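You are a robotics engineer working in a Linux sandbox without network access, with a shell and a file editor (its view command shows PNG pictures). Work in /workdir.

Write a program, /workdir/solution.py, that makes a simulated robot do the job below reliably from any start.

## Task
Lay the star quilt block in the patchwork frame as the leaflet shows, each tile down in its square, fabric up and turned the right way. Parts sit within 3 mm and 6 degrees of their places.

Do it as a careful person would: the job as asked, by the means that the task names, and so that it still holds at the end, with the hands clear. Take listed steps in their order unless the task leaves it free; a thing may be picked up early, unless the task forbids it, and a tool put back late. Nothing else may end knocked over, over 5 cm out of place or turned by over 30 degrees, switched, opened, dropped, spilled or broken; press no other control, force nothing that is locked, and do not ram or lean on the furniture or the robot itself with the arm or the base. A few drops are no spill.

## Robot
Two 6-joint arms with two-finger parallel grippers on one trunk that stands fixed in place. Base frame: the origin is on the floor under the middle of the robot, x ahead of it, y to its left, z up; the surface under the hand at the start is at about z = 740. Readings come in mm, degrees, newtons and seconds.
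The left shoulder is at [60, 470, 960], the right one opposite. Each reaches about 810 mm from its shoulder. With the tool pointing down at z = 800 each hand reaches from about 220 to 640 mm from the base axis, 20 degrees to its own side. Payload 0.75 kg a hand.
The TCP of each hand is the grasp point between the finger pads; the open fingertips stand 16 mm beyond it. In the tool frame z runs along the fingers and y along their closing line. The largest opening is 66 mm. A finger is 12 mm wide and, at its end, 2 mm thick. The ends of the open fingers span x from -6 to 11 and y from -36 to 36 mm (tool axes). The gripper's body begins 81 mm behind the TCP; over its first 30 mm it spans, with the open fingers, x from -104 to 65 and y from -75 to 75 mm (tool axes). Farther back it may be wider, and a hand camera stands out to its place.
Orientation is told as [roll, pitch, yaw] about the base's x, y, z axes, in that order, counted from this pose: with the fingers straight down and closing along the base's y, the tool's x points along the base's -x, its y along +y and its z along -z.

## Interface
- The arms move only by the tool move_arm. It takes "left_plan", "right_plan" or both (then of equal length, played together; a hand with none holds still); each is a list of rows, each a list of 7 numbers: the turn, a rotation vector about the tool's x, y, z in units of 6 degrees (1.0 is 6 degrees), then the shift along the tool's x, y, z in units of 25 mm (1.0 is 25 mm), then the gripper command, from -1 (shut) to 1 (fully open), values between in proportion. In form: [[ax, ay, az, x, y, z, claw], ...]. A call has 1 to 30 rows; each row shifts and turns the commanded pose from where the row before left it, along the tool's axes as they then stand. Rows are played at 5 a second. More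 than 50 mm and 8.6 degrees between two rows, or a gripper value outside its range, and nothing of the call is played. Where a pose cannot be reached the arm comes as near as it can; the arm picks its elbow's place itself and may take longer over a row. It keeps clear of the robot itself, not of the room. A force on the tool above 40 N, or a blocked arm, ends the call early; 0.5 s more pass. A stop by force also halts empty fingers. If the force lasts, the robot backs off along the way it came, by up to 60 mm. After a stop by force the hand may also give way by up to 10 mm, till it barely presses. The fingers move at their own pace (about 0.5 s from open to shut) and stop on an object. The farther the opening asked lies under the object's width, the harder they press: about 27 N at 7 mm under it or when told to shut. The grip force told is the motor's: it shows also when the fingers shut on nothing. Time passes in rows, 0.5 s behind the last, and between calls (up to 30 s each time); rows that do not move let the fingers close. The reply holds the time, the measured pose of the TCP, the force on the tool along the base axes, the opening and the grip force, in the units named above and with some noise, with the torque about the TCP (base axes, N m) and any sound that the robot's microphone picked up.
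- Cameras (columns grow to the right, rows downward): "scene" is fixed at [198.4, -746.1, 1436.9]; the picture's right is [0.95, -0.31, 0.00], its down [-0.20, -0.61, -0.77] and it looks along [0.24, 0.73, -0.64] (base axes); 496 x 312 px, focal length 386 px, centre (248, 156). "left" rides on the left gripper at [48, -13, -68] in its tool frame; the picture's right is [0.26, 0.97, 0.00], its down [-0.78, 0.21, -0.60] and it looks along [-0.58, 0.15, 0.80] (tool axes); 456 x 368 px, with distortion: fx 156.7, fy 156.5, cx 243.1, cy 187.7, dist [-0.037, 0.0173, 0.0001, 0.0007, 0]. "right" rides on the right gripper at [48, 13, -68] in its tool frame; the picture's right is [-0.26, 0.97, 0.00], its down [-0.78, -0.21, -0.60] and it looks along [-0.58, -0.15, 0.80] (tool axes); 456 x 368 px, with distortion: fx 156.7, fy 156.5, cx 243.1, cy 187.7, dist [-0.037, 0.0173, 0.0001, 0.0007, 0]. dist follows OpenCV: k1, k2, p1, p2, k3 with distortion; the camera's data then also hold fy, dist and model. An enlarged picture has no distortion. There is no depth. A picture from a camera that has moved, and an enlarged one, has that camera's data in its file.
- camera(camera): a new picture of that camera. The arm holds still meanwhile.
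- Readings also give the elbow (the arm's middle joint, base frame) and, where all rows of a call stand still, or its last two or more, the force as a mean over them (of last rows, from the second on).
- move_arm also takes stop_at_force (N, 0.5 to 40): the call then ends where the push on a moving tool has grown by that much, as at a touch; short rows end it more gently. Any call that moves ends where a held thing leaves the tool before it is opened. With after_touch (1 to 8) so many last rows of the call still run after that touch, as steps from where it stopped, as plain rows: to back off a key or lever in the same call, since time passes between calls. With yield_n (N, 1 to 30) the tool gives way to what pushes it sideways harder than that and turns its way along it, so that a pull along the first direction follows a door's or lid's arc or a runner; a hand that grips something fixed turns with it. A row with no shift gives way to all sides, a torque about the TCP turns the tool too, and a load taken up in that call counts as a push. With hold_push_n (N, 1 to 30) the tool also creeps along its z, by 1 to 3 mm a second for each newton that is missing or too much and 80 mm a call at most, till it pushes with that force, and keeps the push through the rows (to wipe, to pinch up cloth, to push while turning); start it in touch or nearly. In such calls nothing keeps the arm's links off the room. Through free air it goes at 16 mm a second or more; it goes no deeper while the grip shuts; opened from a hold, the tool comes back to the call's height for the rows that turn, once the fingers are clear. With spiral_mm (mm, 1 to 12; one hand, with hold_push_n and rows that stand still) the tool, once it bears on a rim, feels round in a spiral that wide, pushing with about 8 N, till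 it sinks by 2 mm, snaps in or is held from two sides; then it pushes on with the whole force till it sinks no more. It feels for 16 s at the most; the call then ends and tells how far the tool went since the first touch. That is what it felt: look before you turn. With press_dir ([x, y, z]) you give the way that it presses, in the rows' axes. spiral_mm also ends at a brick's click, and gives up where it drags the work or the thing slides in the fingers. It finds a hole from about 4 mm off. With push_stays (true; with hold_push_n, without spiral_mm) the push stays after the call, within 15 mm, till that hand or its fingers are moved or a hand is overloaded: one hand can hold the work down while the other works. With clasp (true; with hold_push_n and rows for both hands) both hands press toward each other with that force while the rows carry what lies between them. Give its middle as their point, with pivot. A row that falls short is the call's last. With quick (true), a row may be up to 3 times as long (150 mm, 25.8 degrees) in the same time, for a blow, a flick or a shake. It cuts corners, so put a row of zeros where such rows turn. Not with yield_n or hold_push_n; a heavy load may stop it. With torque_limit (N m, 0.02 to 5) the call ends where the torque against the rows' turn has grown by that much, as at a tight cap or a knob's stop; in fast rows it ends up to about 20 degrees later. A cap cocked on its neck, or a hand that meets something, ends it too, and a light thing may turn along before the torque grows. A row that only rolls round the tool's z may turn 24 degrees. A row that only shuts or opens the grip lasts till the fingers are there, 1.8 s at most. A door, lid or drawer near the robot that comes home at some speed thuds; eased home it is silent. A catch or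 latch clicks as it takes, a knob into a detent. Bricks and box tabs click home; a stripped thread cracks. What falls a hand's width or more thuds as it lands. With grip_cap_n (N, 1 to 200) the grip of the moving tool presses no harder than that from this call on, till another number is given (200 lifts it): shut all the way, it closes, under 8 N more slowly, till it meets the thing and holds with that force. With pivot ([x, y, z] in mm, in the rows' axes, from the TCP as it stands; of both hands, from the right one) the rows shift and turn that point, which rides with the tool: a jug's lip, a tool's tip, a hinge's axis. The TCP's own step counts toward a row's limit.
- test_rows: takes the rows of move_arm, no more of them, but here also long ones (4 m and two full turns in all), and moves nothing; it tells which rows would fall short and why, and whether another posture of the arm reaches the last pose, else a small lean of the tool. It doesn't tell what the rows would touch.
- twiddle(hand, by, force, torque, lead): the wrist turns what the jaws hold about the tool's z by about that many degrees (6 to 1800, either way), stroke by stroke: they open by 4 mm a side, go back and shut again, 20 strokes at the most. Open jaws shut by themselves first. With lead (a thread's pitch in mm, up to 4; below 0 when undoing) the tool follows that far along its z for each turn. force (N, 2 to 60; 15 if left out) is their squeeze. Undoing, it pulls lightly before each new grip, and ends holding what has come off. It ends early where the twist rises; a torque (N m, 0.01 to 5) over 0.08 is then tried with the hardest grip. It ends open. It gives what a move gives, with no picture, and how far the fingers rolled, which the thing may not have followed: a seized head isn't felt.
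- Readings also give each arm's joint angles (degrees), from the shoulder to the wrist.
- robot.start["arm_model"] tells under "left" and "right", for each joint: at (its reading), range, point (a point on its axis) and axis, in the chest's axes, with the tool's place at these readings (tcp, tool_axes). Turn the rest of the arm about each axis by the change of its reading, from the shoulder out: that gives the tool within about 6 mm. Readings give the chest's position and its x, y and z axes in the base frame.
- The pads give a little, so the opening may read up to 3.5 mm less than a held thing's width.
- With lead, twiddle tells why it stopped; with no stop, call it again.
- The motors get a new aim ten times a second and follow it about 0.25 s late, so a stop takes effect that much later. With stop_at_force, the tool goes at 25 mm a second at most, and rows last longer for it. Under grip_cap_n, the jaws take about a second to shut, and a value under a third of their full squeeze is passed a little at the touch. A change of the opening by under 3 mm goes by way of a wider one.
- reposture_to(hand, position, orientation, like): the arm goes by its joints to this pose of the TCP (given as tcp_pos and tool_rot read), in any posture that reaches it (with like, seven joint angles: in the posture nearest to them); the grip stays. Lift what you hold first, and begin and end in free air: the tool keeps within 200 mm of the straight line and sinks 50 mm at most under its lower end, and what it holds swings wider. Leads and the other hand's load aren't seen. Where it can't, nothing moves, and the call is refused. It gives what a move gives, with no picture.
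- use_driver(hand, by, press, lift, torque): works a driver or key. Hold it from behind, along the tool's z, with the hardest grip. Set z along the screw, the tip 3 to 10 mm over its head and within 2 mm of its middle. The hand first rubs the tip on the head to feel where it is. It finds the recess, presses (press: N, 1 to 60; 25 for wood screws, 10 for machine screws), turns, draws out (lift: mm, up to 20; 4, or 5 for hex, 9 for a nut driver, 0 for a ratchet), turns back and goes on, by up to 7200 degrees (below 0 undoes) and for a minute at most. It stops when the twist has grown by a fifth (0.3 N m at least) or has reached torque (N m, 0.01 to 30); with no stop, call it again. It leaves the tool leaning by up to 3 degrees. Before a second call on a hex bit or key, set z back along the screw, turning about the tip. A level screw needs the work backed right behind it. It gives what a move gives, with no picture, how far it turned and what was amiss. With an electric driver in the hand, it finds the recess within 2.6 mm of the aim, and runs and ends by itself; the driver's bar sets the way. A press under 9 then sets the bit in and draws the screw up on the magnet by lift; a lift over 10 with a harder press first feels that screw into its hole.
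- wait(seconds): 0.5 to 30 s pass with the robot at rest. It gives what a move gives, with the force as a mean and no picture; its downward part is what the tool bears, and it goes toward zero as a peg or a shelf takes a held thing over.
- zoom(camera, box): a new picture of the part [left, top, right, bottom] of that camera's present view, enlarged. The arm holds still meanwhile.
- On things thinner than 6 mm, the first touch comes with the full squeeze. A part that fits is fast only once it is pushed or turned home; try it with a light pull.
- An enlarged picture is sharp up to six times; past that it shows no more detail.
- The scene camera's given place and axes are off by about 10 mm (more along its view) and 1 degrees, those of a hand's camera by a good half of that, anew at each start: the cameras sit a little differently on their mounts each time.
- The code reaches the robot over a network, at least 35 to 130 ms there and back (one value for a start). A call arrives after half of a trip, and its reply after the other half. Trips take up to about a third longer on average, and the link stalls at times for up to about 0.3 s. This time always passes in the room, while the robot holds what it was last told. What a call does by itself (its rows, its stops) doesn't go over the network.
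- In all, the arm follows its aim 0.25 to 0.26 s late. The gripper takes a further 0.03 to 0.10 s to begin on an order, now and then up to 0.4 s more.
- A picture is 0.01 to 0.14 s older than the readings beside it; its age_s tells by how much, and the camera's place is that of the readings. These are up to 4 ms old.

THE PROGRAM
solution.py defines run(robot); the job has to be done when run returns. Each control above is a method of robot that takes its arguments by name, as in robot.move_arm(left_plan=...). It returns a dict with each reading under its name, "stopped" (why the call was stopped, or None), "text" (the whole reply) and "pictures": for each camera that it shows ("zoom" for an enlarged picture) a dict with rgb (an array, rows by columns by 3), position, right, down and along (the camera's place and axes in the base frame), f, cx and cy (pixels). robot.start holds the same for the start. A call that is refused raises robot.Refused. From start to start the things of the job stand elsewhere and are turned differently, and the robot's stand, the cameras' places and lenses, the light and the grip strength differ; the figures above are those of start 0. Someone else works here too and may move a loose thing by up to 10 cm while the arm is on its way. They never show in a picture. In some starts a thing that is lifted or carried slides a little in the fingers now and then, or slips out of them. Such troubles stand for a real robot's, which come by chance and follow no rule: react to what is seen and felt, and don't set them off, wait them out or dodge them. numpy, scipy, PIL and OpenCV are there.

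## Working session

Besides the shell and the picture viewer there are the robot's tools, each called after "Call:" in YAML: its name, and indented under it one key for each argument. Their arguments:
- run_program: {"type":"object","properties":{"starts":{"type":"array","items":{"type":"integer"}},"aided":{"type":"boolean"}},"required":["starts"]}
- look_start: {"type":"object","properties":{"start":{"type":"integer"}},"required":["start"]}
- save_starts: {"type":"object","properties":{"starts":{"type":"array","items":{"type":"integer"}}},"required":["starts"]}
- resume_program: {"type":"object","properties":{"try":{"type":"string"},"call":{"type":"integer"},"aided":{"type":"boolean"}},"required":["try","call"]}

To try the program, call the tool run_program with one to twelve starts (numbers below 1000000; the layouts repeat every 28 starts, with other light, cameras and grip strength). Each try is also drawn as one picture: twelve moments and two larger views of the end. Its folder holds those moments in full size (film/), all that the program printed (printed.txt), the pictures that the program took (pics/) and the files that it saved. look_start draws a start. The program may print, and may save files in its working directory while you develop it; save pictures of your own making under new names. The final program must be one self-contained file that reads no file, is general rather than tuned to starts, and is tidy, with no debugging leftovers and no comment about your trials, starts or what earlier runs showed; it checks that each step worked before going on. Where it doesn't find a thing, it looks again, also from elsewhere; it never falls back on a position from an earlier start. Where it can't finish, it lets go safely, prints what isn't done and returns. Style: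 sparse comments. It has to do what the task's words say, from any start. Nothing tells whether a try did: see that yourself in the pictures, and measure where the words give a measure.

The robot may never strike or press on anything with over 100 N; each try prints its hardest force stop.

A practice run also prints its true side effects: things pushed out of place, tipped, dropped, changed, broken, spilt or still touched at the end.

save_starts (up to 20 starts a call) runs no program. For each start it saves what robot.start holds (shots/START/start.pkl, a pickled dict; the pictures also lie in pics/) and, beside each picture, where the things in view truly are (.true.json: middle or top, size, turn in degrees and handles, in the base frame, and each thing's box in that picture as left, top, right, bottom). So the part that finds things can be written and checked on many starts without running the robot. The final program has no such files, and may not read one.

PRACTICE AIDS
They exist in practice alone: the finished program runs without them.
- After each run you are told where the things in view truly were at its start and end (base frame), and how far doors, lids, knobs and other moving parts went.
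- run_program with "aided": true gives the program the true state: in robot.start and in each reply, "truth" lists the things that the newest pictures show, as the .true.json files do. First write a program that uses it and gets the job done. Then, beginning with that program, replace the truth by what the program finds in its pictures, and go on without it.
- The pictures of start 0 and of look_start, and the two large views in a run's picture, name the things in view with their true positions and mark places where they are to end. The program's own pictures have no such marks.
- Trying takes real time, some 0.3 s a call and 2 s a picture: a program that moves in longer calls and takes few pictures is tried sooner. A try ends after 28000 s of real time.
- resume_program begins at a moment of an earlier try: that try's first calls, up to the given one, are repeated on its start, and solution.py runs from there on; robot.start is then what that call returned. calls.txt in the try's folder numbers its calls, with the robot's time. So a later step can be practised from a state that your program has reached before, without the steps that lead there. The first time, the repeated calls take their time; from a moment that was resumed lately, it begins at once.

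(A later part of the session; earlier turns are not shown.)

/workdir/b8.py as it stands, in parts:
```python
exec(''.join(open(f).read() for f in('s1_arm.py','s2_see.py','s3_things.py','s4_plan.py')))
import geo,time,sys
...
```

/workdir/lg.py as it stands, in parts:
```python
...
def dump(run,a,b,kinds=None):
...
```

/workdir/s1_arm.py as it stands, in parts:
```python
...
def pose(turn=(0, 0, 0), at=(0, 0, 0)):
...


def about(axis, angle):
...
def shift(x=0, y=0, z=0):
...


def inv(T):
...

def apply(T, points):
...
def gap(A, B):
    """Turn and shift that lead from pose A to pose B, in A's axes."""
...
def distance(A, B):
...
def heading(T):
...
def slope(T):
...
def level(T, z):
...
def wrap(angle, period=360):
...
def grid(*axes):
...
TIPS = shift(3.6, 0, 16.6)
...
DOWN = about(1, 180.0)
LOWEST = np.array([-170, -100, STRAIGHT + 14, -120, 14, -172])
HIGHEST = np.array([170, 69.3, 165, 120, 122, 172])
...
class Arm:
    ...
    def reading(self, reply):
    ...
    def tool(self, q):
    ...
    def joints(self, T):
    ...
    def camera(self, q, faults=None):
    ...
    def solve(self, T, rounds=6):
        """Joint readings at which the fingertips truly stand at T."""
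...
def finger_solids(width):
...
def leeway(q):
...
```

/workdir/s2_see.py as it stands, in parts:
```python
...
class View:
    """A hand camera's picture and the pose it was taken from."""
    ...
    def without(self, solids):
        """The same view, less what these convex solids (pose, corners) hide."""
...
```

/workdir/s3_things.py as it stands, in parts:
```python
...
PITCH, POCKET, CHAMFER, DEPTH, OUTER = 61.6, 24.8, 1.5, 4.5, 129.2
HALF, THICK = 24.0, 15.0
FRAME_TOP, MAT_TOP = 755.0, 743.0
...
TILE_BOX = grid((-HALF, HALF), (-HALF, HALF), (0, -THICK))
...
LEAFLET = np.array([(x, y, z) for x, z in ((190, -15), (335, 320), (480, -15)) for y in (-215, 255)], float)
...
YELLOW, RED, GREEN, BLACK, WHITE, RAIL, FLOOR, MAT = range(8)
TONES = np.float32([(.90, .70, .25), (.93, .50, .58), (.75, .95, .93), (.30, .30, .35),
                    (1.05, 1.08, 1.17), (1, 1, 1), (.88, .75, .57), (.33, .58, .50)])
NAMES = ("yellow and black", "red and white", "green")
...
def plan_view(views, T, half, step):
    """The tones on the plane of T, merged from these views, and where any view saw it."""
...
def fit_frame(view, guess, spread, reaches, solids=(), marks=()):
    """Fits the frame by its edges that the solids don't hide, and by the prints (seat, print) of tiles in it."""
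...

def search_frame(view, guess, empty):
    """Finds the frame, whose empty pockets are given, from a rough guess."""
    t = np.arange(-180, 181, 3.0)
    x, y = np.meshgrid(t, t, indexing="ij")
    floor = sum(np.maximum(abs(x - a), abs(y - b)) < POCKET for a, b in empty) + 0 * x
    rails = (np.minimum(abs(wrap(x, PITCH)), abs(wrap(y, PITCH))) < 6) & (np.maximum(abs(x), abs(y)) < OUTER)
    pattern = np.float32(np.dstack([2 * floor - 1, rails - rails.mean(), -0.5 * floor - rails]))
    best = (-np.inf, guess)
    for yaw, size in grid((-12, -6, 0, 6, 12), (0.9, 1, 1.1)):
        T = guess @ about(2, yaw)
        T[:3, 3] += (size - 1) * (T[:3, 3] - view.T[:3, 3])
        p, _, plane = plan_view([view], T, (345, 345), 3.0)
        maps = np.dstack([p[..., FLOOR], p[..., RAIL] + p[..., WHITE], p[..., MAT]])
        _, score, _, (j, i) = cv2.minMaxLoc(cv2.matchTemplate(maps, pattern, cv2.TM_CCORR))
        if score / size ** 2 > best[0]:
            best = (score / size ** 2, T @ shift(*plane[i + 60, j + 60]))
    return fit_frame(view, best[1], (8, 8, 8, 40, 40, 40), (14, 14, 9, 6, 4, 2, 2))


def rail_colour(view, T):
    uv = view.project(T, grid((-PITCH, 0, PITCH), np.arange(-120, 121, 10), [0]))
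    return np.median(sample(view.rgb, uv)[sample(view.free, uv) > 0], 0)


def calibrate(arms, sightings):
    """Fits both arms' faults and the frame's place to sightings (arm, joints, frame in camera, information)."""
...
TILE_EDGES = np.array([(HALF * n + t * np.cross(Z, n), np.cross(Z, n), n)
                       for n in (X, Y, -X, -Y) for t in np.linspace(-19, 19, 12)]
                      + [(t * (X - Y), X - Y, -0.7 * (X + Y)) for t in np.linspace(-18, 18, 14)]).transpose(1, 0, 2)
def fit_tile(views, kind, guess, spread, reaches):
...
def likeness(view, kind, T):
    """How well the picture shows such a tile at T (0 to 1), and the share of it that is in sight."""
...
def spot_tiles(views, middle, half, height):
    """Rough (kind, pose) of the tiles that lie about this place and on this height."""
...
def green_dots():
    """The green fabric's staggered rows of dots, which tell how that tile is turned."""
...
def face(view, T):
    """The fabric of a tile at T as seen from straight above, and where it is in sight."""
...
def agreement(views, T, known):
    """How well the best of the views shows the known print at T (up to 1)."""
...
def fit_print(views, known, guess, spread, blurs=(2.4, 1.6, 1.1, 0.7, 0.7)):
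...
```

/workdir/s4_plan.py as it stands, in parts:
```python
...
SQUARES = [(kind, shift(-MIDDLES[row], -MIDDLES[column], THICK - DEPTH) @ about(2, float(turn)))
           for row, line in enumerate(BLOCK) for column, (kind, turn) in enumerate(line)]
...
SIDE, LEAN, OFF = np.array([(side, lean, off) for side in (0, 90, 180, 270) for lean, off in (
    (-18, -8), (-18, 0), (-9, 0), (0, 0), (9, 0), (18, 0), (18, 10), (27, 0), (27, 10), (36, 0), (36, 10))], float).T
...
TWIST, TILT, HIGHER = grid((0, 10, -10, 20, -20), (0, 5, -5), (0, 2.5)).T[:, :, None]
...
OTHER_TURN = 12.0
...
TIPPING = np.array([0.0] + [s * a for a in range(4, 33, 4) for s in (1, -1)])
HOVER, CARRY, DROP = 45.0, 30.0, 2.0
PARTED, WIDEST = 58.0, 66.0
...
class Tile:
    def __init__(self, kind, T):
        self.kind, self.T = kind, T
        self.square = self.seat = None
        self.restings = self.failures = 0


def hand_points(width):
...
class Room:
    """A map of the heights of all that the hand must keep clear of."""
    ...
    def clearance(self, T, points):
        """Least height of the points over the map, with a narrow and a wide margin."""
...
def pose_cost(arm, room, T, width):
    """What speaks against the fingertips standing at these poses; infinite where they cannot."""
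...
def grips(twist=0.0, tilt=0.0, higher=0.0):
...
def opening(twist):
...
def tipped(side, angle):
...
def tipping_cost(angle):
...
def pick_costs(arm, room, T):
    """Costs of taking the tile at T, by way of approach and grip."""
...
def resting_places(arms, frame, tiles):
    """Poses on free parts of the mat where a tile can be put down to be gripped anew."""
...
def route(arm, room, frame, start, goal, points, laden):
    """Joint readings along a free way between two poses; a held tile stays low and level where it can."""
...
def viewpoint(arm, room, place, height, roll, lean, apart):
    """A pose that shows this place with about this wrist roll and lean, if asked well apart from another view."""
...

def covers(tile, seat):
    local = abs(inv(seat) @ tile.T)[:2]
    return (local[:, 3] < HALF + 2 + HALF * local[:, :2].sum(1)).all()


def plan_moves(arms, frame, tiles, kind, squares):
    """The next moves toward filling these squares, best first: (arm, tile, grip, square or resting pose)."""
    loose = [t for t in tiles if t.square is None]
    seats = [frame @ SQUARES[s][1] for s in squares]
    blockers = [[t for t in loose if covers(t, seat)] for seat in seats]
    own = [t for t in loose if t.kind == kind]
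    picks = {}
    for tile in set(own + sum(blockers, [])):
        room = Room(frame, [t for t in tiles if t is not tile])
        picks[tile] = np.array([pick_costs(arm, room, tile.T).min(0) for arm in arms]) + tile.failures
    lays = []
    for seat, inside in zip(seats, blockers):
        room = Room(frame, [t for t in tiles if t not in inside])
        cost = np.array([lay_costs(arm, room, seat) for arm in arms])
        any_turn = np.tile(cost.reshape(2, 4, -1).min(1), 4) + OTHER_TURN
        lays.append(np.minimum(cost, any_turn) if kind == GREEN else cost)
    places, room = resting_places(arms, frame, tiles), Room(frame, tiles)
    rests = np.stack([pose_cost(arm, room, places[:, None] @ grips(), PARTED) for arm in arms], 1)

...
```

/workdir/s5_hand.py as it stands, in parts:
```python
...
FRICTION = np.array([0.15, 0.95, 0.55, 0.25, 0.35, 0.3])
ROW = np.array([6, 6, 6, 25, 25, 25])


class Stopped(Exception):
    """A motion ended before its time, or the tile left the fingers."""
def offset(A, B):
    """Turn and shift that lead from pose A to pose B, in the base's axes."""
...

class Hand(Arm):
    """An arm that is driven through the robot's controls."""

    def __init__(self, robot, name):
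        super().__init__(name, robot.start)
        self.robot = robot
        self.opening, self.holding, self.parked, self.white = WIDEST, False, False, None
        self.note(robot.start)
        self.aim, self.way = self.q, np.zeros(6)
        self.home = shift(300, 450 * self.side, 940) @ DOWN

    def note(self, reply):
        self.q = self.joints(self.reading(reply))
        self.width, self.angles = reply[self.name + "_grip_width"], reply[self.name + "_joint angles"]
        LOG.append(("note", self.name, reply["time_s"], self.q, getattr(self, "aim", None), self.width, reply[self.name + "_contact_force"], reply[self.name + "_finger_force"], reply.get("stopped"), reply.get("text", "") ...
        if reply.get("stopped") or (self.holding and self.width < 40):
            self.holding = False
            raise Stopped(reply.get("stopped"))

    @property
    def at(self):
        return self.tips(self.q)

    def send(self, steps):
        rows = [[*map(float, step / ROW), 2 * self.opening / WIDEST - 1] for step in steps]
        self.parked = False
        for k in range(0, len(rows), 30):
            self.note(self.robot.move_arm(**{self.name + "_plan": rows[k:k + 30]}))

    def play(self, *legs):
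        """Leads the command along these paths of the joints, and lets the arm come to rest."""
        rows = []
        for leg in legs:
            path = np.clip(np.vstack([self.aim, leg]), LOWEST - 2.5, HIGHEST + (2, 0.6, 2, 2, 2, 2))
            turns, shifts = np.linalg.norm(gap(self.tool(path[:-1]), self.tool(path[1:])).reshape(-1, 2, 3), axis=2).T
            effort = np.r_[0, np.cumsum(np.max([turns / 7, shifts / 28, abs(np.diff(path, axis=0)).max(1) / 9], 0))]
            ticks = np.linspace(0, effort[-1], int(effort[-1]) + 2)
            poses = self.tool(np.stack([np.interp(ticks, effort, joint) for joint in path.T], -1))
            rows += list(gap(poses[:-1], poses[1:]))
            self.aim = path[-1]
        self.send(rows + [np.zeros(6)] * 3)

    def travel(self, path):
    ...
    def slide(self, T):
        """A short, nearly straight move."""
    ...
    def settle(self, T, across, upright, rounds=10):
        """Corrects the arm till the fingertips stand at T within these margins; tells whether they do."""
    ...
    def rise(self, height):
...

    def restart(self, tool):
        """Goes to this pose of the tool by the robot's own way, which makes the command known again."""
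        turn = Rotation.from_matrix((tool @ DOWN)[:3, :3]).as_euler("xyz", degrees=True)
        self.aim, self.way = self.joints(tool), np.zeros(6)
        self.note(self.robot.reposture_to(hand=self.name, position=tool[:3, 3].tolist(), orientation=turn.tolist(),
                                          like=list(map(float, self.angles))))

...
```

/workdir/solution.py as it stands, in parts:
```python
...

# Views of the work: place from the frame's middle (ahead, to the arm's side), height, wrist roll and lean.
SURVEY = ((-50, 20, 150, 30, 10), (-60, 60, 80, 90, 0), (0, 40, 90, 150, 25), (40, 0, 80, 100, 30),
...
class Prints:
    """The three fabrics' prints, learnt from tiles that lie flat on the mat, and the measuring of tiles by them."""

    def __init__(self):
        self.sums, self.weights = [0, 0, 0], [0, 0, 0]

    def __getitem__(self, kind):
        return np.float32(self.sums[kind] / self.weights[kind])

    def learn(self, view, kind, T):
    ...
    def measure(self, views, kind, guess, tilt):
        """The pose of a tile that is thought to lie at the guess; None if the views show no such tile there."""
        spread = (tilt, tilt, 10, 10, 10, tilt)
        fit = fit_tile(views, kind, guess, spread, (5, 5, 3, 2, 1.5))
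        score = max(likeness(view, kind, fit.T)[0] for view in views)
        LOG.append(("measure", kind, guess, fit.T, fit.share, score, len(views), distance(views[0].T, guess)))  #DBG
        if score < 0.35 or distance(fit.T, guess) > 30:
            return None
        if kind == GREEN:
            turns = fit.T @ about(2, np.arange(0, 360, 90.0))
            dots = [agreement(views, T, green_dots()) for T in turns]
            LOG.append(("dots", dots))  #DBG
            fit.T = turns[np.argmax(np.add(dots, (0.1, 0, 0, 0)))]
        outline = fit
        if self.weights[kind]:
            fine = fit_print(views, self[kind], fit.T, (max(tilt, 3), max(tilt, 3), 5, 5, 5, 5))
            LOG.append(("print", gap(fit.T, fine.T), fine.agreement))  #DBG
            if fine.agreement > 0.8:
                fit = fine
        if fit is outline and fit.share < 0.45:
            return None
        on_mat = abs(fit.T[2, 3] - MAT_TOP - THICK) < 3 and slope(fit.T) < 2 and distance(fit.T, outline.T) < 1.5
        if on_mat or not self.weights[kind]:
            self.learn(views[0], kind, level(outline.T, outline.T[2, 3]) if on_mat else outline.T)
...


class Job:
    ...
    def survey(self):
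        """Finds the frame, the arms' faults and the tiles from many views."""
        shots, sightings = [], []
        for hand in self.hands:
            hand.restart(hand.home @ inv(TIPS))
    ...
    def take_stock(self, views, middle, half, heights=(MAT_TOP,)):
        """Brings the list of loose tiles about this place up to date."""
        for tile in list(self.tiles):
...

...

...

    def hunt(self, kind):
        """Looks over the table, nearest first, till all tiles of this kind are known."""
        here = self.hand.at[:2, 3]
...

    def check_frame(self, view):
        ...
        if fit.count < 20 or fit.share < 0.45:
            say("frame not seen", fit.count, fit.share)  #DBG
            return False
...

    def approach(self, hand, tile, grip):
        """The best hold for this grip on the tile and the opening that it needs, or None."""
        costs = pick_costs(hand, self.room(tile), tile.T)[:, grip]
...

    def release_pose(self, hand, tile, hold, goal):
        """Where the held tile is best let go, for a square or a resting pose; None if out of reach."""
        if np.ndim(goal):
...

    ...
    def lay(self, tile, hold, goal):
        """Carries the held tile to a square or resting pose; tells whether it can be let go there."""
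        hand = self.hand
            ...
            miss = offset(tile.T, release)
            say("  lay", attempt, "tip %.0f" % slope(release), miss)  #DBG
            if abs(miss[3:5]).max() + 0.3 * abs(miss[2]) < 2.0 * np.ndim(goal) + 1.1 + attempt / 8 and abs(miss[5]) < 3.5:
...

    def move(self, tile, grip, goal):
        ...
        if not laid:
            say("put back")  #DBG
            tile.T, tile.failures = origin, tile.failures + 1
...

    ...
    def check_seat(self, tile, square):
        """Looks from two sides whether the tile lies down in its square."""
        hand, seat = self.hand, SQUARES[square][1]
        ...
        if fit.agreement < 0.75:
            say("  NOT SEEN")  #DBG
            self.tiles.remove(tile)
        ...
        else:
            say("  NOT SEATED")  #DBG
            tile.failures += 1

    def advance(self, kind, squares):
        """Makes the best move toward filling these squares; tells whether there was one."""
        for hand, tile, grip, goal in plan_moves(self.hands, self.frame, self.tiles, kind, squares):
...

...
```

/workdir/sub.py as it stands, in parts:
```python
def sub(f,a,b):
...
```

```bash
cd /workdir && mkdir -p v/019 && cp s[1-6]_*.py v/019/ && python3 - <<'E'
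from sub import sub
# ---- hand
s=open('s5_hand.py').read()
a=s.index('class Hand(Arm):')
s=s[:a]+'''class Hand(Arm):
    """An arm that is driven through the robot's controls."""

    def __init__(self, robot, name):
        super().__init__(name, robot.start)
        self.robot = robot
        self.opening, self.holding, self.parked, self.stopped, self.white = WIDEST, False, False, False, None
        self.note(robot.start)
        self.aim, self.way = self.q, np.zeros(6)
        self.home = shift(300, 450 * self.side, 940) @ DOWN

    @property
    def at(self):
        return self.tips(self.q)

    def note(self, reply):
        self.q = self.joints(self.reading(reply))
        self.width, self.angles = reply[self.name + "_grip_width"], reply[self.name + "_joint angles"]
        LOG.append(("note", self.name, reply["time_s"], self.q, getattr(self, "aim", None), self.width, reply[self.name + "_contact_force"], reply[self.name + "_finger_force"], reply.get("stopped")))  #DBG

    def send(self, steps):
        rows = [[*map(float, step / ROW), 2 * self.opening / WIDEST - 1] for step in steps]
        self.parked = False
        for k in range(0, len(rows), 30):
            try:
                reply = self.robot.move_arm(**{self.name + "_plan": rows[k:k + 30]})
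                self.note(reply)
            except self.robot.Refused as refusal:
                reply = {"stopped": str(refusal)}
            lost = self.holding and self.width < EMPTY
            if lost or reply["stopped"]:
                self.holding, self.stopped = self.holding and not lost, True
                raise Stopped(reply["stopped"])

'''+s[s.index('    def play(self'):s.index('    def restart(')]+'''    def press(self, T, way):
        """Presses down at T with the soft joints' own spring, and draws the fingertips along the way."""
        self.slide(shift(z=-PRESS) @ T)
        dq = self.solve(shift(*way) @ self.at) - self.q
        turned = FRICTION * (np.sign(dq) - self.way) * (1, 0, 1, 1, 1, 1) / 2
        self.play(*(self.aim + turned + dq * part for part in np.linspace(0, 1, 5)))

    def restart(self, tool):
        """Goes to this pose of the tool by the robot's own way, which makes the command known again."""
        turn = Rotation.from_matrix((tool @ DOWN)[:3, :3]).as_euler("xyz", degrees=True)
        try:
            reply = self.robot.reposture_to(hand=self.name, position=tool[:3, 3].tolist(), orientation=turn.tolist(),
                                            like=list(map(float, self.angles)))
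            self.note(reply)
            self.aim = self.q if reply["stopped"] else self.joints(tool)
        except self.robot.Refused:
            say("REFUSED")  #DBG
            self.aim = self.q
        self.way = np.zeros(6)

    def recover(self):
        """Backs away upward after a stop."""
        self.send([np.r_[0, 0, 0, 20 * self.tool(self.q)[2, :3]]] * 3 + [np.zeros(6)] * 2)
        self.restart(self.tool(np.clip(self.q, LOWEST + 2, HIGHEST - 2)))
        self.stopped = False

    def picture(self):
        return self.robot.camera(camera=self.name)["pictures"][self.name]


'''
s=s.replace('''ROW = np.array([6, 6, 6, 25, 25, 25])
''','''ROW = np.array([6, 6, 6, 25, 25, 25])
EMPTY, PRESS = 40.0, 8.0
''')
open('s5_hand.py','w').write(s)

# ---- things
s=open('s3_things.py').read()
a,b=s.index('def search_frame'),s.index('def rail_colour')
s=s[:a]+'''def search_frame(view, guess, seated=()):
    """The rough pose of the frame, in which these tiles (kind, seat) lie, within some 15 cm of the guess."""
    t = np.arange(-180, 181, 3.0)
    plane = np.stack(np.meshgrid(t, t, [0.0], indexing="ij"), -1)[:, :, 0]
    off = abs(wrap(plane[..., :2], PITCH)).min(-1)
    inside = abs(plane).max(-1) < OUTER
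    floor, rails = inside & (off > PITCH / 2 - POCKET), inside & (off < 6)
    pattern = np.zeros(off.shape + (len(TONES),), np.float32)
    for kind, seat in seated:
        local = apply(inv(seat), plane)[..., :2]
        floor &= abs(local).max(-1) > PITCH / 2
        pattern[(abs(local).max(-1) < HALF) & ((local.sum(-1) > 0) | (kind == GREEN)), kind] = 2
    pattern[..., FLOOR], pattern[..., MAT] = 2 * floor - 1, -0.5 * inside - 0.5 * rails
    pattern[..., RAIL] = pattern[..., WHITE] = rails - rails.mean()
    best = (-np.inf, guess)
    for yaw, size in grid((-12, -6, 0, 6, 12), (0.9, 1, 1.1)):
        T = guess @ about(2, yaw)
        T[:3, 3] += (size - 1) * (T[:3, 3] - view.T[:3, 3])
        p, _, wide = plan_view([view], T, (345, 345), 3.0)
        _, score, _, (j, i) = cv2.minMaxLoc(cv2.matchTemplate(p[..., :4], pattern[..., :4], cv2.TM_CCORR)
                                            + cv2.matchTemplate(p[..., 4:], pattern[..., 4:], cv2.TM_CCORR))
        if score / size ** 2 > best[0]:
            best = (score / size ** 2, T @ shift(*wide[i + 60, j + 60]))
    return best[1]


'''+s[b:]
open('s3_things.py','w').write(s)

# ---- plan
f='s4_plan.py'
sub(f,'''        self.square = self.seat = None
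        self.restings = self.failures = 0
''','''        self.square = self.seat = self.hold = None
        self.restings, self.pushes, self.failed = 0, 0, []

    def doubts(self, arm):
        """What speaks against each grip, for being like one that has failed on this tile."""
        return sum(0.5 * (SIDE == SIDE[g]) + (np.arange(len(SIDE)) == g) for a, g in self.failed if a is arm)
''')
sub(f,'''        picks[tile] = np.array([pick_costs(arm, room, tile.T).min(0) for arm in arms]) + tile.failures
''','''        picks[tile] = np.array([pick_costs(arm, room, tile.T).min(0) + tile.doubts(arm) for arm in arms])
        if any(t.T[2, 3] > tile.T[2, 3] + 4 and covers(t, tile.T) for t in loose):
            picks[tile] += 50
''')
sub(f,'''def covers(tile, seat):''','''def pressing_pose(arm, room, spot, way):
    """The cost and the pose in which the shut fingers best press on this spot and draw along the way."""
    yaws, leans = grid(np.arange(0, 360, 15), np.arange(0, 51, 10)).T
    poses = shift(*spot) @ about(2, yaws) @ about(1, leans) @ DOWN @ shift(np.minimum(leans, 5))
    cost = leans / 30 + sum(pose_cost(arm, room, shift(*at) @ poses, 0) for at in (0 * way, way))
    cost[np.isfinite(cost) & (leeway(arm.solve(shift(z=-10) @ poses, 3)) < 0)] = np.inf
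    return cost.min(), poses[cost.argmin()]


def drags(arms, frame, tiles, tile):
    """Ways to draw a tile that no grip reaches, best first."""
    room = Room(frame, [t for t in tiles if t is not tile])
    if any(np.isfinite(pick_costs(arm, room, tile.T).min()) for arm in arms):
        return []
    turns, lengths = grid(np.arange(0, 360, 30), (20, 45)).T
    outline, ranked = TILE_EDGES[0] - THICK * Z, []
    for way in about(2, turns)[:, :3, 0] * lengths[:, None]:
        poses = shift(*np.linspace(0.4, 1, 4) * way[:, None]) @ tile.T
        if room.clearance(poses, outline)[0].min() > -6:
            cost = min(min(pick_costs(arm, room, poses[-1]).min(), 20) for arm in arms)
            ranked.append((cost + min(np.linalg.norm(poses[-1, :3, 3] - arm.shoulder) for arm in arms) / 40, way))
    return [way for _, way in sorted(ranked, key=lambda r: r[0])]


def covers(tile, seat):''')
E
cat > s6_job.py <<'E'
# ---------------------------------------------------------------- the job

# Views of the work: place from the frame's middle (ahead, to the arm's side), height, wrist roll and lean.
SURVEY = ((-50, 20, 150, 30, 10), (-60, 60, 80, 90, 0), (0, 40, 90, 150, 25), (40, 0, 80, 100, 30),
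          (-70, -20, 50, 20, -10), (0, 60, 60, -30, 20), (-40, 40, 110, -80, 0), (30, 0, 70, -120, 35),
          (-50, 50, 60, -160, 10), (70, 200, 130, -100, 20), (-70, 200, 130, -50, 0), (0, 270, 150, 0, 10))
INSPECTION = ((-70, 70, 60, 20, 0), (60, 70, 60, -100, 25), (0, 10, 60, 110, 20))
HUNT = grid((-130, -20, 100), (30, 190, 330))
WORK_AREA = shift(480, 30, FRAME_TOP)
MOST_STEPS = 70


def clear_views(views, kind, T):
    return sorted((v for v in views if likeness(v, kind, T)[1] > 0.8), key=lambda v: distance(v.T, T))[:3]


def nearest_seat(kind, seat, T):
    """The seat, for a green tile in the turn that is nearest to T."""
    return seat @ about(2, 90 * np.round(heading(inv(seat) @ T) / 90)) if kind == GREEN else seat


class Prints:
    """The three fabrics' prints, learnt from tiles that lie flat on the mat, and the measuring of tiles by them."""

    def __init__(self):
        self.sums, self.weights = [0, 0, 0], [0, 0, 0]

    def __getitem__(self, kind):
        return np.float32(self.sums[kind] / self.weights[kind])

    def learn(self, view, kind, T):
        seen, free = face(view, T)
        weight = (100 / distance(view.T, T)) ** 6 * (1 if slope(T) < 2 else 1e-3) * (1 if free.all() else 1e-3)
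        self.sums[kind] += weight * seen
        self.weights[kind] += weight

    def measure(self, views, kind, guess, tilt):
        """The pose of a tile that is thought to lie at the guess; None if the views show no such tile there."""
        fit = outline = fit_tile(views, kind, guess, (tilt, tilt, 10, 10, 10, tilt), (5, 5, 3, 2, 1.5))
        score = max(likeness(view, kind, fit.T)[0] for view in views)
        LOG.append(("measure", kind, guess, fit.T, fit.share, score, len(views), distance(views[0].T, guess)))  #DBG
        if score < 0.35 or distance(fit.T, guess) > 30:
            return None
        if kind == GREEN:
            turns = fit.T @ about(2, np.arange(0, 360, 90.0))
            dots = [agreement(views, T, green_dots()) for T in turns]
            LOG.append(("dots", dots))  #DBG
            fit.T = turns[np.argmax(np.add(dots, (0.1, 0, 0, 0)))]
        for start in (outline.T, nearest_seat(kind, guess, outline.T)) if self.weights[kind] else ():
            fine = fit_print(views, self[kind], start, (max(tilt, 3), max(tilt, 3), 5, 5, 5, 5))
            LOG.append(("print", gap(start, fine.T), fine.agreement))  #DBG
            if fine.agreement > 0.8:
                fit = fine
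                break
        if fit is outline and fit.share < 0.45:
            return None
        on_mat = abs(fit.T[2, 3] - MAT_TOP - THICK) < 3 and slope(fit.T) < 2 and distance(fit.T, outline.T) < 1.5
        if on_mat or not self.weights[kind]:
            self.learn(views[0], kind, level(outline.T, outline.T[2, 3]) if on_mat else outline.T)
        return level(fit.T, fit.T[2, 3]) if slope(fit.T) < min(1 + np.hypot(*fit.doubt[:2]), 3.5) else fit.T


class Job:
    def __init__(self, robot):
        self.hands = [Hand(robot, name) for name in ("left", "right")]
        self.hand = self.hands[0]
        self.frame, self.tiles, self.prints = WORK_AREA, [], Prints()
        self.shots, self.surveys = [], 0
        self.calibrated = self.frame_known = self.inspected = False

    def room(self, but=None):
        return Room(self.frame, [tile for tile in self.tiles if tile is not but])

    def seat(self, square):
        return self.frame @ SQUARES[square][1]

    def seated(self):
        return [tile for tile in self.tiles if tile.square is not None]

    def empty(self):
        return [s for s in range(len(SQUARES)) if all(tile.square != s for tile in self.tiles)]

    def way_to(self, hand, start, goal, tile=None, hold=None):
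        points = hand_points(WIDEST)
        if tile is not None:
            points = np.vstack([hand_points(2 * HALF), apply(inv(hold), TILE_BOX)])
        return route(hand, self.room(tile), self.frame, start, goal, points, tile is not None)

    def go(self, goal, tile=None):
        path = self.way_to(self.hand, self.hand.at, goal, tile, tile and tile.hold)
        if path is not None:
            self.hand.travel(path)
        return path is not None

    def go_to_see(self, place, height, roll, lean, apart=None):
        goal = viewpoint(self.hand, self.room(), place, height, roll, lean, apart)
        self.hand.opening = max(self.hand.opening, PARTED)
        return goal is not None and self.go(goal)

    def park(self):
        hand = self.hand
        if not hand.parked and not self.go(hand.home):
            hand.rise(60)
            hand.restart(hand.home @ inv(TIPS))
        hand.parked = True

    def use(self, hand):
        if hand is not self.hand:
            self.park()
            self.hand = hand

    def tour(self, stations):
        """Brings first the hand in use and then the other to each of these views of the work."""
        for hand in sorted(self.hands, key=lambda h: h is not self.hand):
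            self.use(hand)
            for ahead, aside, height, roll, lean in stations:
                if self.go_to_see(self.frame[:2, 3] + (ahead, hand.side * aside), height, -hand.side * roll, lean):
                    yield hand

    def view(self, hand, q, picture, width=WIDEST):
        white = np.percentile(picture["rgb"], 88, (0, 1)) if hand.white is None else hand.white
        solids = [(hand.tips(q), solid) for solid in finger_solids(width)] + [(self.frame, LEAFLET)]
        return View(picture, hand.camera(q), white).without(solids)

    def look(self):
        hand = self.hand
        hand.picture = (lambda p: lambda: p)(hand.picture())  #DBG
        LOG.append(("look", __import__("sys")._getframe(1).f_code.co_name, hand.name, hand.q, hand.width, hand.picture(), hand.faults, hand.mount, hand.white, self.frame, [(t.kind, t.T, t.square, t.seat) for t in self.tiles], hand.shoulder, copy.deepcopy(self.prints.__dict__) if len(LOG) % 5 == 0 else None))  #DBG
        return self.view(hand, hand.q, hand.__dict__.pop("picture")(), hand.width)  #DBG
        return self.view(hand, hand.q, hand.picture(), hand.width)

    def survey(self):
        """Finds the frame, the arms' faults and the tiles from many views."""
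        self.surveys += 1
        sightings = []
        for hand in self.hands:
            hand.restart(hand.home @ inv(TIPS))
            hand.parked = True
        whites = {hand: [] for hand in self.hands}
        for hand in self.tour(SURVEY):
            self.shots.append((hand, hand.q, hand.picture()))
            view = self.view(*self.shots[-1])
            if len(whites[hand]) < 5:
                fit = fit_frame(view, search_frame(view, self.frame), (8, 8, 8, 40, 40, 40), (14, 14, 9, 6, 4, 2, 2))
            else:
                fit = fit_frame(view, self.frame, (4, 4, 4, 15, 15, 15), (14, 9, 6, 4, 2, 2))
            LOG.append(("survey", hand.name, hand.q, self.shots[-1][2], hand.mount, fit.T, fit.count, fit.share))  #DBG
            if fit.count > 100 and fit.share > 0.5:
                sightings.append((hand, hand.q, inv(view.T) @ fit.T, fit.information))
                whites[hand].append(rail_colour(view, fit.T))
                hand.white = np.median(whites[hand], 0)
                self.frame, _ = calibrate(self.hands, sightings)
        sightings = []
        for hand, q, picture in self.shots:
            view = self.view(hand, q, picture)
            fit = fit_frame(view, self.frame, (2, 2, 2, 6, 6, 6), (6, 4, 2, 2))
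            if fit.count > 80 and fit.share > 0.5:
                sightings.append((hand, q, inv(view.T) @ fit.T, fit.information))
        if all(sum(s[0] is hand for s in sightings) >= 6 for hand in self.hands):
            self.frame, misses = calibrate(self.hands, sightings)
            say("frame", self.frame[:2, 3], len(self.shots), len(misses), np.median(misses), misses.max())  #DBG
            self.calibrated = self.frame_known = np.median(misses) < 4
        if self.calibrated:
            self.take_stock([self.view(*shot) for shot in self.shots], self.frame[:2, 3], (260, 460))
            say("tiles", np.bincount([t.kind for t in self.tiles]))  #DBG
        else:
            self.shots = []

    def take_stock(self, views, middle, half, heights=(MAT_TOP,), hints=()):
        """Brings the list of loose tiles about this place up to date."""
        for tile in list(self.tiles):
            clear = clear_views(views, tile.kind, tile.T)
            if clear and tile.square is None and (abs(tile.T[:2, 3] - middle) <= half).all():
                T = self.prints.measure(clear, tile.kind, tile.T, 1.5 if slope(tile.T) < 1 else 8)
                if T is None:
                    say("gone", tile.kind, tile.T[:3, 3])  #DBG
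                    self.tiles.remove(tile)
                else:
                    tile.T = T

        def new(kind, T):
            return all(distance(T, t.T) > 14 and (t.kind != kind or distance(T, t.T) > 36 or T[2, 3] > t.T[2, 3] + 7)
                       for t in self.tiles)

        for kind, T in [found for height in heights for found in spot_tiles(views, middle, half, height)] + list(hints):
            clear = clear_views(views, kind, T) if new(kind, T) else []
            T = self.prints.measure(clear, kind, T, 8) if clear else None
            if T is not None and new(kind, T):
                self.tiles.append(Tile(kind, T))
                say("new" if len(views) > 5 else "found", kind, T[:3, 3], heading(T), slope(T))  #DBG

    def hunt(self, kind):
        """Looks over the table, nearest first, till all tiles of this kind are known."""
        here = self.hand.at[:2, 3]
        places = [(hand, self.frame[:2, 3] + p * (1, hand.side)) for hand in self.hands for p in HUNT]
        places.sort(key=lambda p: np.linalg.norm(p[1] - here) + 150 * (p[0] is not self.hand))
        hints = [(kind, self.seat(s)) for s in self.empty() if SQUARES[s][0] == kind]
        for hand, place in [(self.hand, here)] + places:
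            if sum(t.kind == kind for t in self.tiles) >= sum(k == kind for k, _ in SQUARES):
                return
            self.use(hand)
            if self.go_to_see(place, 110, hand.q[5], 10):
                self.take_stock([self.look()], place, (140, 140), (MAT_TOP, MAT_TOP + 20), hints)

    def check_frame(self, view, guess=None):
        """Measures anew where the frame lies, as it slides easily; tells whether the view shows it."""
        solids = [(tile.T, TILE_BOX) for tile in self.tiles if tile.square is None]
        marks = [(tile.seat, self.prints[tile.kind]) for tile in self.seated()]
        guess = level(self.frame if guess is None else guess, FRAME_TOP)
        for turn, way, reaches in ((2, 4, (6, 4, 2, 1.5)), (6, 15, (14, 14, 9, 9, 6, 4, 2, 1.5))):
            fit = fit_frame(view, guess, (0.25, 0.25, turn, way, way, 1), reaches, solids, marks)
            LOG.append(("frame", self.frame, fit.T, fit.count, fit.share, fit.doubt))  #DBG
            self.frame_known = fit.count >= 20 and fit.share > 0.55
            if self.frame_known:
                self.frame = fit.T
                for tile in self.seated():
                    tile.T = self.frame @ tile.seat
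                break
            say("frame not seen", fit.count, fit.share)  #DBG
        return self.frame_known

    def find_frame(self):
        for _ in self.tour(SURVEY[:4]):
            view = self.look()
            if self.check_frame(view, search_frame(view, self.frame, [(t.kind, t.seat) for t in self.seated()])):
                return True
        return False

    def approach(self, hand, tile, grip):
        """The best hold for this grip on the tile and the opening that it needs, or None."""
        costs = pick_costs(hand, self.room(tile), tile.T)[:, grip]
        way = costs.argmin()
        return (grips(TWIST, TILT, HIGHER)[way, grip], opening(TWIST[way, 0])) if np.isfinite(costs[way]) else None

    def release_pose(self, hand, tile, hold, goal, last=None):
        """Where the held tile is best let go, for a square or a resting pose; None if out of reach."""
        if np.ndim(goal):
            turn = np.array([0.0, 10, -10, 20, -20])
            poses, cost = goal @ about(2, turn), abs(turn) / 10
        else:
            turn, side, angle = grid(range(0, 360 if tile.kind == GREEN else 90, 90), (0, 90), TIPPING).T
            poses = shift(z=DEPTH + DROP) @ self.seat(goal) @ about(2, turn) @ tipped(side, angle)
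            cost = tipping_cost(angle) + OTHER_TURN * (turn != 0)
        cost = cost + pose_cost(hand, self.room(tile), poses @ hold, PARTED)
        if last is not None:
            cost += abs(gap(last, poses)[:, :3]).max(1) > 2
        return poses[cost.argmin()] if np.isfinite(cost.min()) else None

    def possible(self, hand, tile, grip, goal):
        take = self.approach(hand, tile, grip)
        release = take and self.release_pose(hand, tile, take[0], goal)
        if release is None:
            return False
        over = shift(z=HOVER) @ tile.T @ take[0]
        return (self.way_to(hand, hand.at if hand is self.hand else hand.home, over) is not None
                and self.way_to(hand, over, shift(z=CARRY) @ release @ take[0], tile, take[0]) is not None)

    def pick(self, tile, grip):
        """Takes the tile up; tells whether the hand holds it."""
        hand, planned = self.hand, tile.T
        hold, hand.opening = self.approach(hand, tile, grip)
        if not self.go(shift(z=HOVER) @ tile.T @ hold):
            return False
        hand.slide(shift(z=26) @ tile.T @ hold)
        self.take_stock([self.look()], planned[:2, 3], (90, 90))
        stayed = tile in self.tiles and distance(tile.T, planned) < 10 and abs(gap(planned, tile.T)[2]) < 20
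        take = self.approach(hand, tile, grip) if stayed else None
        if take is not None:
            hold, hand.opening = take
            hand.slide(shift(z=16) @ tile.T @ hold)
            if hand.settle(shift(z=16) @ tile.T @ hold, 2, 4):
                hand.slide(shift(z=1) @ tile.T @ hold)
                if hand.settle(tile.T @ hold, 1.8, 1.8):
                    tile.hold = hold = inv(tile.T) @ hand.at
                    hand.grip(0)
                    hand.holding = abs(hand.width - 2 * HALF - 1) < 5.5
        say("pick", hand.name, tile.kind, planned[:2, 3], SIDE[grip], LEAN[grip], OFF[grip], gap(grips()[grip], hold), "w", hand.width, hand.holding)  #DBG
        if not hand.holding:
            tile.hold = None
            hand.grip(max(hand.opening, PARTED))
        hand.rise(tile.T[2, 3] + HOVER - 8 - hand.at[2, 3])
        return hand.holding

    def measure_hold(self, view, tile):
        """Finds how the tile sits in the fingers; tells whether the picture shows it."""
        bare = copy.copy(view)
        bare.free = np.ones_like(view.free)
        tips, fits = self.hand.at, []
        for swung, across, out in grid((0, 18, -18), (0, 6, -6, 12, -12), (0, 6)):
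            guess = tips @ shift(across, 0, out) @ about(1, swung) @ inv(tile.hold)
            fits.append(fit_print([bare], self.prints[tile.kind], guess, (8, 8, 8, 8, 8, 6)))
            LOG.append(("hold", tile.hold, inv(fits[-1].T) @ tips, fits[-1].share, fits[-1].agreement, fits[-1].doubt))  #DBG
            if fits[-1].agreement > 0.9:
                break
        best = max(fits, key=lambda fit: fit.agreement)
        if best.agreement > 0.7:
            if abs(gap(tile.hold, inv(best.T) @ tips)).max() > 5: say("  slid", gap(tile.hold, inv(best.T) @ tips), "%.2f" % best.agreement)  #DBG
            tile.T, tile.hold = best.T, inv(best.T) @ tips
        return best.agreement > 0.7

    def lay(self, tile, goal):
        """Carries the held tile to a square or resting pose; tells whether it can be let go there."""
        hand, resting = self.hand, np.ndim(goal) > 0
        release = self.release_pose(hand, tile, tile.hold, goal)
        if release is None or not self.go(shift(z=CARRY) @ release @ tile.hold, tile):
            return False
        hand.slide(shift(z=18) @ release @ tile.hold)
        for attempt in range(7):
            view = self.look()
            if not self.measure_hold(view, tile) or not (resting or self.check_frame(view)):
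                return False
            release = self.release_pose(hand, tile, tile.hold, goal, release)
            if release is None:
                return False
            if TEST: release = TEST(self, "release", tile, goal, release)  #DBG
            miss, aim = offset(tile.T, release), release @ tile.hold
            say("  lay", attempt, "tip %.0f" % slope(release), miss)  #DBG
            if abs(miss[3:5]).max() + 0.3 * abs(miss[2]) < (5 if resting else 1 + attempt / 7) and abs(miss[5]) < 3.5:
                return True
            if miss[5] < -6 or np.hypot(*miss[3:5]) > 5 or abs(miss[:3]).max() > 4:
                hand.slide(shift(z=12) @ aim)
                hand.settle(shift(z=12) @ aim, 2, 4, 3)
                hand.slide(shift(z=1) @ aim)
            hand.settle(aim, 2 if resting else 0.7, 2.5)
        return False

    def put_back(self, tile, origin):
        """Brings the held tile down where it was taken, or else on a free part of the mat."""
        hand = self.hand
        hand.rise(FRAME_TOP + HOVER - hand.at[2, 3])
        places = np.vstack([[shift(z=DROP) @ origin], resting_places(self.hands, self.frame, self.tiles)])
        costs = pose_cost(hand, self.room(tile), places @ tile.hold, PARTED) + 3 * (np.arange(len(places)) > 0)
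        for place in places[np.argsort(costs)[:8]]:
            if self.go(shift(z=HOVER) @ place @ tile.hold, tile):
                hand.slide(shift(z=4) @ place @ tile.hold)
                hand.settle(place @ tile.hold, 2, 2.5)
                tile.T = shift(z=-DROP) @ place
                return

    def move(self, tile, grip, goal):
        """Takes a tile to a square or resting pose, or else puts it down again."""
        hand = self.hand
        tile.failed.append((hand, grip))
        if not self.pick(tile, grip):
            return
        origin = tile.T
        try:
            laid = self.lay(tile, goal)
        except Stopped:
            say("STOP in lay", hand.width, hand.holding)  #DBG
            if not hand.holding:
                raise
            hand.recover()
            laid = False
        if not laid:
            say("put back")  #DBG
            self.put_back(tile, origin)
        hand.grip(PARTED)
        tile.hold, tile.pushes = None, 0
        hand.rise(HOVER)
        if laid and np.ndim(goal):
            tile.T, tile.restings, tile.failed = level(tile.T, MAT_TOP + THICK), tile.restings + 1, []
        elif laid:
            tile.T = nearest_seat(tile.kind, self.seat(goal), tile.T)
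            self.check_seat(tile, goal)

    def push(self, tile, way):
        """Presses on the tile's higher side with shut fingers and draws it along; tells whether a hand could."""
        uphill = tile.T[2, :3] * (1, 1, 0)
        spot = apply(tile.T, [12 * uphill / max(np.linalg.norm(uphill), 0.05)])[0]
        choices = [(*pressing_pose(hand, self.room(tile), spot, way), hand) for hand in self.hands]
        cost, T, hand = min(choices, key=lambda c: c[0] + (c[2] is not self.hand))
        tile.pushes += 1
        say("push", hand.name, tile.kind, spot, way, cost, slope(T @ DOWN))  #DBG
        if not np.isfinite(cost):
            return False
        self.use(hand)
        if not self.go(shift(z=HOVER) @ T):
            return False
        hand.grip(0)
        hand.slide(shift(z=8) @ T)
        hand.settle(shift(z=6) @ T, 2, 3)
        hand.press(T, way)
        say("  pressed", offset(T, hand.at), LOG[-1][6])  #DBG
        hand.rise(HOVER)
        hand.grip(PARTED)
        return True

    def frame_view(self):
        """A list of the present view, its pose given in the frame's axes; empty if it does not show the frame."""
        view = self.look()
        if not self.check_frame(view):
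            return []
        view.T = inv(self.frame) @ view.T
        return [view]

    def judge(self, views, tile, square):
        """Notes from views in the frame's axes whether the tile lies down in its square, or how else it lies."""
        guess = inv(self.frame) @ tile.T
        seat = nearest_seat(tile.kind, SQUARES[square][1], guess)
        for start in (guess, *(seat @ shift(x, y, 2) for x, y in grid((0, 7, -7), (0, 7, -7)))):
            fit = fit_print(views, self.prints[tile.kind], start, (6, 6, 8, 8, 8, 6))
            if fit.agreement > 0.75:
                break
        else:
            say("  NOT SEEN", square)  #DBG
            self.tiles.remove(tile)
            return
        miss, raised = gap(seat, fit.T), apply(inv(seat) @ fit.T, TILE_BOX)[:, 2].max()
        say("  seat", square, miss, "up", raised, "%.2f" % fit.agreement, len(views), "turn", heading(inv(SQUARES[square][1]) @ seat))  #DBG
        tile.T, tile.square = self.frame @ fit.T, None
        if raised < 2 and abs(miss[3:5]).max() < 2.5:
            tile.square, tile.seat = square, seat @ pose(Z * miss[2], (*np.clip(miss[3:5], -1, 1), 0))
        if tile.square is None: say("  NOT SEATED")  #DBG

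    def check_seat(self, tile, square):
        """Looks from two sides whether the tile lies down in its square."""
        hand, relative = self.hand, inv(self.frame) @ tile.T
        views = self.frame_view()
        for _ in range(2):
            if len(views) < 2 and self.go_to_see(tile.T[:2, 3], 55, hand.q[5], 10, hand.camera(hand.q)):
                views += self.frame_view()
        tile.T, self.inspected = self.frame @ relative, False
        if views:
            self.judge(views, tile, square)

    def inspect(self):
        """Looks over the whole block once more."""
        views = [view for _ in self.tour(INSPECTION) for view in self.frame_view()]
        say("inspect", len(views))  #DBG
        for tile in self.seated():
            clear = clear_views(views, tile.kind, tile.seat)
            if clear:
                self.judge(clear, tile, tile.square)
        self.inspected = True

    def nudge(self, kind, squares, near, tries):
        """Helps a tile that lies this near its square down into it; tells whether there was one."""
        for tile, square in itertools.product(self.tiles, squares):
            miss = offset(tile.T, nearest_seat(kind, self.seat(square), tile.T))
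            if (tile.kind == kind and tile.square is None and tile.pushes < tries
                    and np.hypot(*miss[3:5]) < near and abs(miss[2]) < 0.7 * near):
                way = miss[3:] * (1, 1, 0)
                if self.push(tile, way + 2 * way / max(np.linalg.norm(way), 1)):
                    self.check_seat(tile, square)
                    return True
        return False

    def advance(self, kind, squares):
        """Makes the best move toward filling these squares; tells whether there was one."""
        for hand, tile, grip, goal in plan_moves(self.hands, self.frame, self.tiles, kind, squares):
            if self.possible(hand, tile, grip, goal):
                self.use(hand)
                self.move(tile, grip, goal)
                return True
        return False

    def loosen(self, kind):
        """Draws a tile that no grip reaches to a better place; tells whether there was one."""
        for tile in self.tiles:
            if tile.kind == kind and tile.square is None and tile.pushes < 8:
                for way in drags(self.hands, self.frame, self.tiles, tile)[:3]:
                    if self.push(tile, way):
                        place = tile.T[:2, 3]
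                        if self.go_to_see(place, 70, self.hand.q[5], 10):
                            self.take_stock([self.look()], place, (90, 90), (MAT_TOP, MAT_TOP + 20))
                        return True
        return False

    def step(self):
        """Does the next thing that is to be done; tells whether there was one."""
        if not self.calibrated:
            self.survey()
            return self.calibrated or self.surveys < 3
        if not self.frame_known and not self.find_frame():
            return False
        if not self.empty() and not self.inspected:
            self.inspect()
        empty = self.empty()
        if not empty:
            return False
        kind = min(SQUARES[s][0] for s in empty)
        squares = [s for s in empty if SQUARES[s][0] == kind]
        self.hunt(kind)
        if TEST and TEST(self, "step", kind, squares, None): return True  #DBG
        return (self.nudge(kind, squares, 8, 2) or self.advance(kind, squares)
                or self.nudge(kind, squares, 30, 6) or self.loosen(kind))

    def recover(self):
        """After a stop: lets go of what may be held, which is then sought anew, and backs away."""
        hand = self.hand
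        self.tiles = [tile for tile in self.tiles if tile.hold is None]
        if hand.width > EMPTY:
            hand.grip(max(hand.opening, PARTED))
        hand.recover()

    def work(self):
        for count in range(MOST_STEPS + 4):
            try:
                if self.hand.stopped:
                    self.recover()
                if count >= MOST_STEPS or not self.step():
                    self.park()
                    break
            except Stopped:
                say("STOP", __import__("sys").exc_info()[1], self.hand.at[:3, 3], self.hand.width)  #DBG
                continue
        if not self.calibrated:
            print("Not done: the frame was not found.")
        else:
            for square in self.empty():
                print(f"Not done: no {NAMES[SQUARES[square][0]]} tile is down in row {square // 4 + 1} from the far "
                      f"side, square {square % 4 + 1} from the left.")


def run(robot):
    return dbg(Job, robot)  #DBG
    Job(robot).work()
E
cat > s0_dbg.py <<'E'
import pickle  #DBG
LOG = []  #DBG
TEST = None  #DBG
def say(*a):  #DBG
    import numpy  #DBG
    with numpy.printoptions(precision=1, suppress=True, linewidth=200):  #DBG
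        s = " ".join("%.1f" % x if isinstance(x, float) else str(x) for x in a)  #DBG
    LOG.append(("say", s)); open("say.txt", "a").write(s + "\n")  #DBG
def dbg(Job, robot):  #DBG
    try: Job(robot).work()  #DBG
    finally: pickle.dump(LOG, open("log.pkl", "wb"))  #DBG
E
cat > build.sh <<'E'
#!/bin/bash
cd /workdir
if [ "$1" = final ]; then cat s1_arm.py s2_see.py s3_things.py s4_plan.py s5_hand.py s6_job.py | grep -v '#DBG$' > solution.py
else cat s0_dbg.py s1_arm.py s2_see.py s3_things.py s4_plan.py s5_hand.py s6_job.py $1 > solution.py; fi
python3 -c "import solution"
E
./build.sh && cat c11.py
```

```text
from lg import *
import geo,time,solution
solution.say=lambda *a: None
def replay(run):
    L=pickle.load(open(f'runs/{run}/log.pkl','rb'));st=int(run.split('start')[1])%28
    class R: start=geo.load(st)
    J=Job(R);lk={}
    for e in L:
        if e[0]=='look': lk.setdefault(e[2],e)
    for h in J.hands: e=lk[h.name];h.faults,h.mount,h.white,h.shoulder=e[6],e[7],e[8],e[11]
    J.frame=[e for e in L if e[0]=='look'][0][9];H={h.name:h for h in J.hands}
    return J,L,[J.view(H[e[1]],e[2],e[3]) for e in L if e[0]=='survey']
if __name__=='__main__':
  for run in sys.argv[1:]:
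    J,L,V=replay(run);t=time.time();LOG.clear();J.take_stock(V,J.frame[:2,3],(260,460));print(run,len(J.tiles),'%.1fs'%(time.time()-t))
    for e in LOG:
        if e[0]=='dots': print('dots',np.round(e[1],2).tolist())
    print(np.round([e[2] for e in LOG if e[0]=='print'],2).tolist())
    tr=geo.truth(int(run.split('start')[1])%28);D=[]
    for t in J.tiles:
        u=min(tr,key=lambda u:np.linalg.norm(u['centre'][:2]-t.T[:2,3]));D.append((t.kind,wrap(heading(t.T)-u['yaw']),slope(t.T),u['tilt'],t.T[2,3]))
    print(np.array(D).T)
    t=time.time();fit_print(V[:1],J.prints[0],J.tiles[0].T,(5,)*6);print(time.time()-t)
```

```bash
cd /workdir
./build.sh && wc -l s[1-6]_*.py && grep -n "def " s6_job.py | wc -l && cat geo.py | head -30 && sed -n 1,40p b8.py
```

```text
  178 s1_arm.py
   95 s2_see.py
  128 s3_old.py
  251 s3_things.py
  254 s4_plan.py
  144 s5_hand.py
  518 s6_job.py
 1568 total
45
import cv2,numpy as np,json,pickle
np.set_printoptions(precision=2,suppress=True,linewidth=200)
def load(i): return pickle.load(open(f'/workdir/shots/{i}/start.pkl','rb'))
def loadpic(path):
    p=json.load(open(path.replace('.png','.json')))
    p={k:(np.array(v) if isinstance(v,list) else v) for k,v in p.items()}
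    p['rgb']=cv2.imread(path)[...,::-1].copy(); return p
def truth(i):
    T={}
    for c in ['scene','left','right']:
        for t in json.load(open(f'/workdir/shots/{i}/pics/000_{c}.true.json'))['things']:
            T[(t['name'],tuple(t['centre']))]=t
    return list(T.values())
def proj(p,P):
    R=np.array([p['right'],p['down'],p['along']])
    Q=(np.asarray(P,float)-p['position'])@R.T
    x=Q[...,0]/Q[...,2];y=Q[...,1]/Q[...,2]
    if 'dist' in p:
        k1,k2,p1,p2,k3=p['dist'];r2=x*x+y*y;d=1+k1*r2+k2*r2*r2+k3*r2**3
        x,y=x*d+2*p1*x*y+p2*(r2+2*x*x),y*d+p1*(r2+2*y*y)+2*p2*x*y
    return np.stack([p['f']*x+p['cx'],p.get('fy',p['f'])*y+p['cy']],-1)
def ortho(p,z,x0,x1,y0,y1,res=1.):
    X,Y=np.meshgrid(np.arange(x1,x0,-res),np.arange(y1,y0,-res),indexing='ij')
    uv=proj(p,np.stack([X,Y,X*0+z],-1)).astype(np.float32)-0.5
    return cv2.remap(p['rgb'],uv[...,0],uv[...,1],cv2.INTER_CUBIC)
exec(''.join(open(f).read() for f in('s1_arm.py','s2_see.py','s3_things.py','s4_plan.py')))
import geo,time,sys
np.set_printoptions(precision=1,suppress=True,linewidth=200)
OFFS={**{i:(50,50) for i in(1,8,17,21,23)},14:(50,0),19:(50,0),7:(-50,150),25:(-50,150),**{i:(0,100) for i in(5,10,16)},**{i:(0,50) for i in(3,9,27)},2:(-50,0),20:(-50,0),24:(-50,100),26:(-50,50)}
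for st in map(int,sys.argv[2:]):
    rng=np.random.default_rng(st);s0=geo.load(st);arms=[Arm(h,s0) for h in('left','right')];pull=float(sys.argv[1])
    for a in arms: a.faults=rng.normal(size=len(SPREAD))*np.array([.6,.6,.6,2.5,2.5,2.5]+[.4]*4+[1.5]*6+[.3]*2+[2]*3+[.5]*3+[4]*3);a.at=shift(300,a.side*470,960)@DOWN
    F=shift(482+OFFS.get(st,(0,0))[0]-pull,-30+OFFS.get(st,(0,0))[1],755);LEAFLET0=LEAFLET.copy();LEAFLET[:,0]+=pull
    tiles=[Tile(dict(y=0,r=1,g=2)[t['name'][0]],shift(*t['centre'][:2],sum(t['foot_top_z'])/2+7.5)@about(2,t['yaw']+180.*(t['name'][0]=='r'))) for t in geo.truth(st)]
    log=[];t0=time.time();rests=0;nr=0;tw=[];ti=[];up=0
    for kind in range(3):
      for it in range(20):
        sq=[s for s in range(16) if SQUARES[s][0]==kind and all(t.square!=s for t in tiles)]
        if not sq: break
        done=False
        for arm,tile,g,dest in plan_moves(arms,F,tiles,kind,sq):
            room=Room(F,[t for t in tiles if t is not tile]);w=pick_costs(arm,room,tile.T)[:,g].argmin();P=tile.T@grips(TWIST,TILT,HIGHER)[w,g];G=grips()[g]
            if np.ndim(dest): T=dest;ang=0
            else:
                seat=F@SQUARES[dest][1]@about(2,np.arange(4 if kind==GREEN else 1)*90.)
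                C=shift(z=6)@seat[:,None]@tipped(SIDE[g],TIPPING);c=pose_cost(arm,room,C@G,58)+tipping_cost(TIPPING);i=np.unravel_index(c.argmin(),c.shape);T=C[i];ang=TIPPING[i[1]]
            r1=route(arm,room,F,arm.at,shift(z=45)@P,hand_points(66),False);r2=route(arm,room,F,shift(z=45)@P,shift(z=28)@T@G,np.vstack([hand_points(48),apply(inv(G),TILE_BOX)]),True)
            if r1 is None or r2 is None: nr+=1;log.append('noroute%d'%(1 if r1 is None else 2));continue
            up=max(up,slope(arm.tips(r2)@inv(G)).max()-abs(ang))
            arm.at=shift(z=45)@T@G
            if TWIST[w,0] or TILT[w,0]: tw.append((int(TWIST[w,0]),int(TILT[w,0])))
            if np.ndim(dest): tile.T=shift(z=-1.5)@T;rests+=1;tile.restings+=1
            else: tile.T=seat[0];tile.square=dest;ti+=[abs(int(ang))] if ang else []
            done=True;break
        if not done: log.append(f'STUCK {kind} {sq}');break
    LEAFLET[:]=LEAFLET0
    print(st,len(tiles),'rests',rests,'tip',ti,'tw',tw,'up%.0f'%up,*log,'%.0fs'%(time.time()-t0),flush=True)
```

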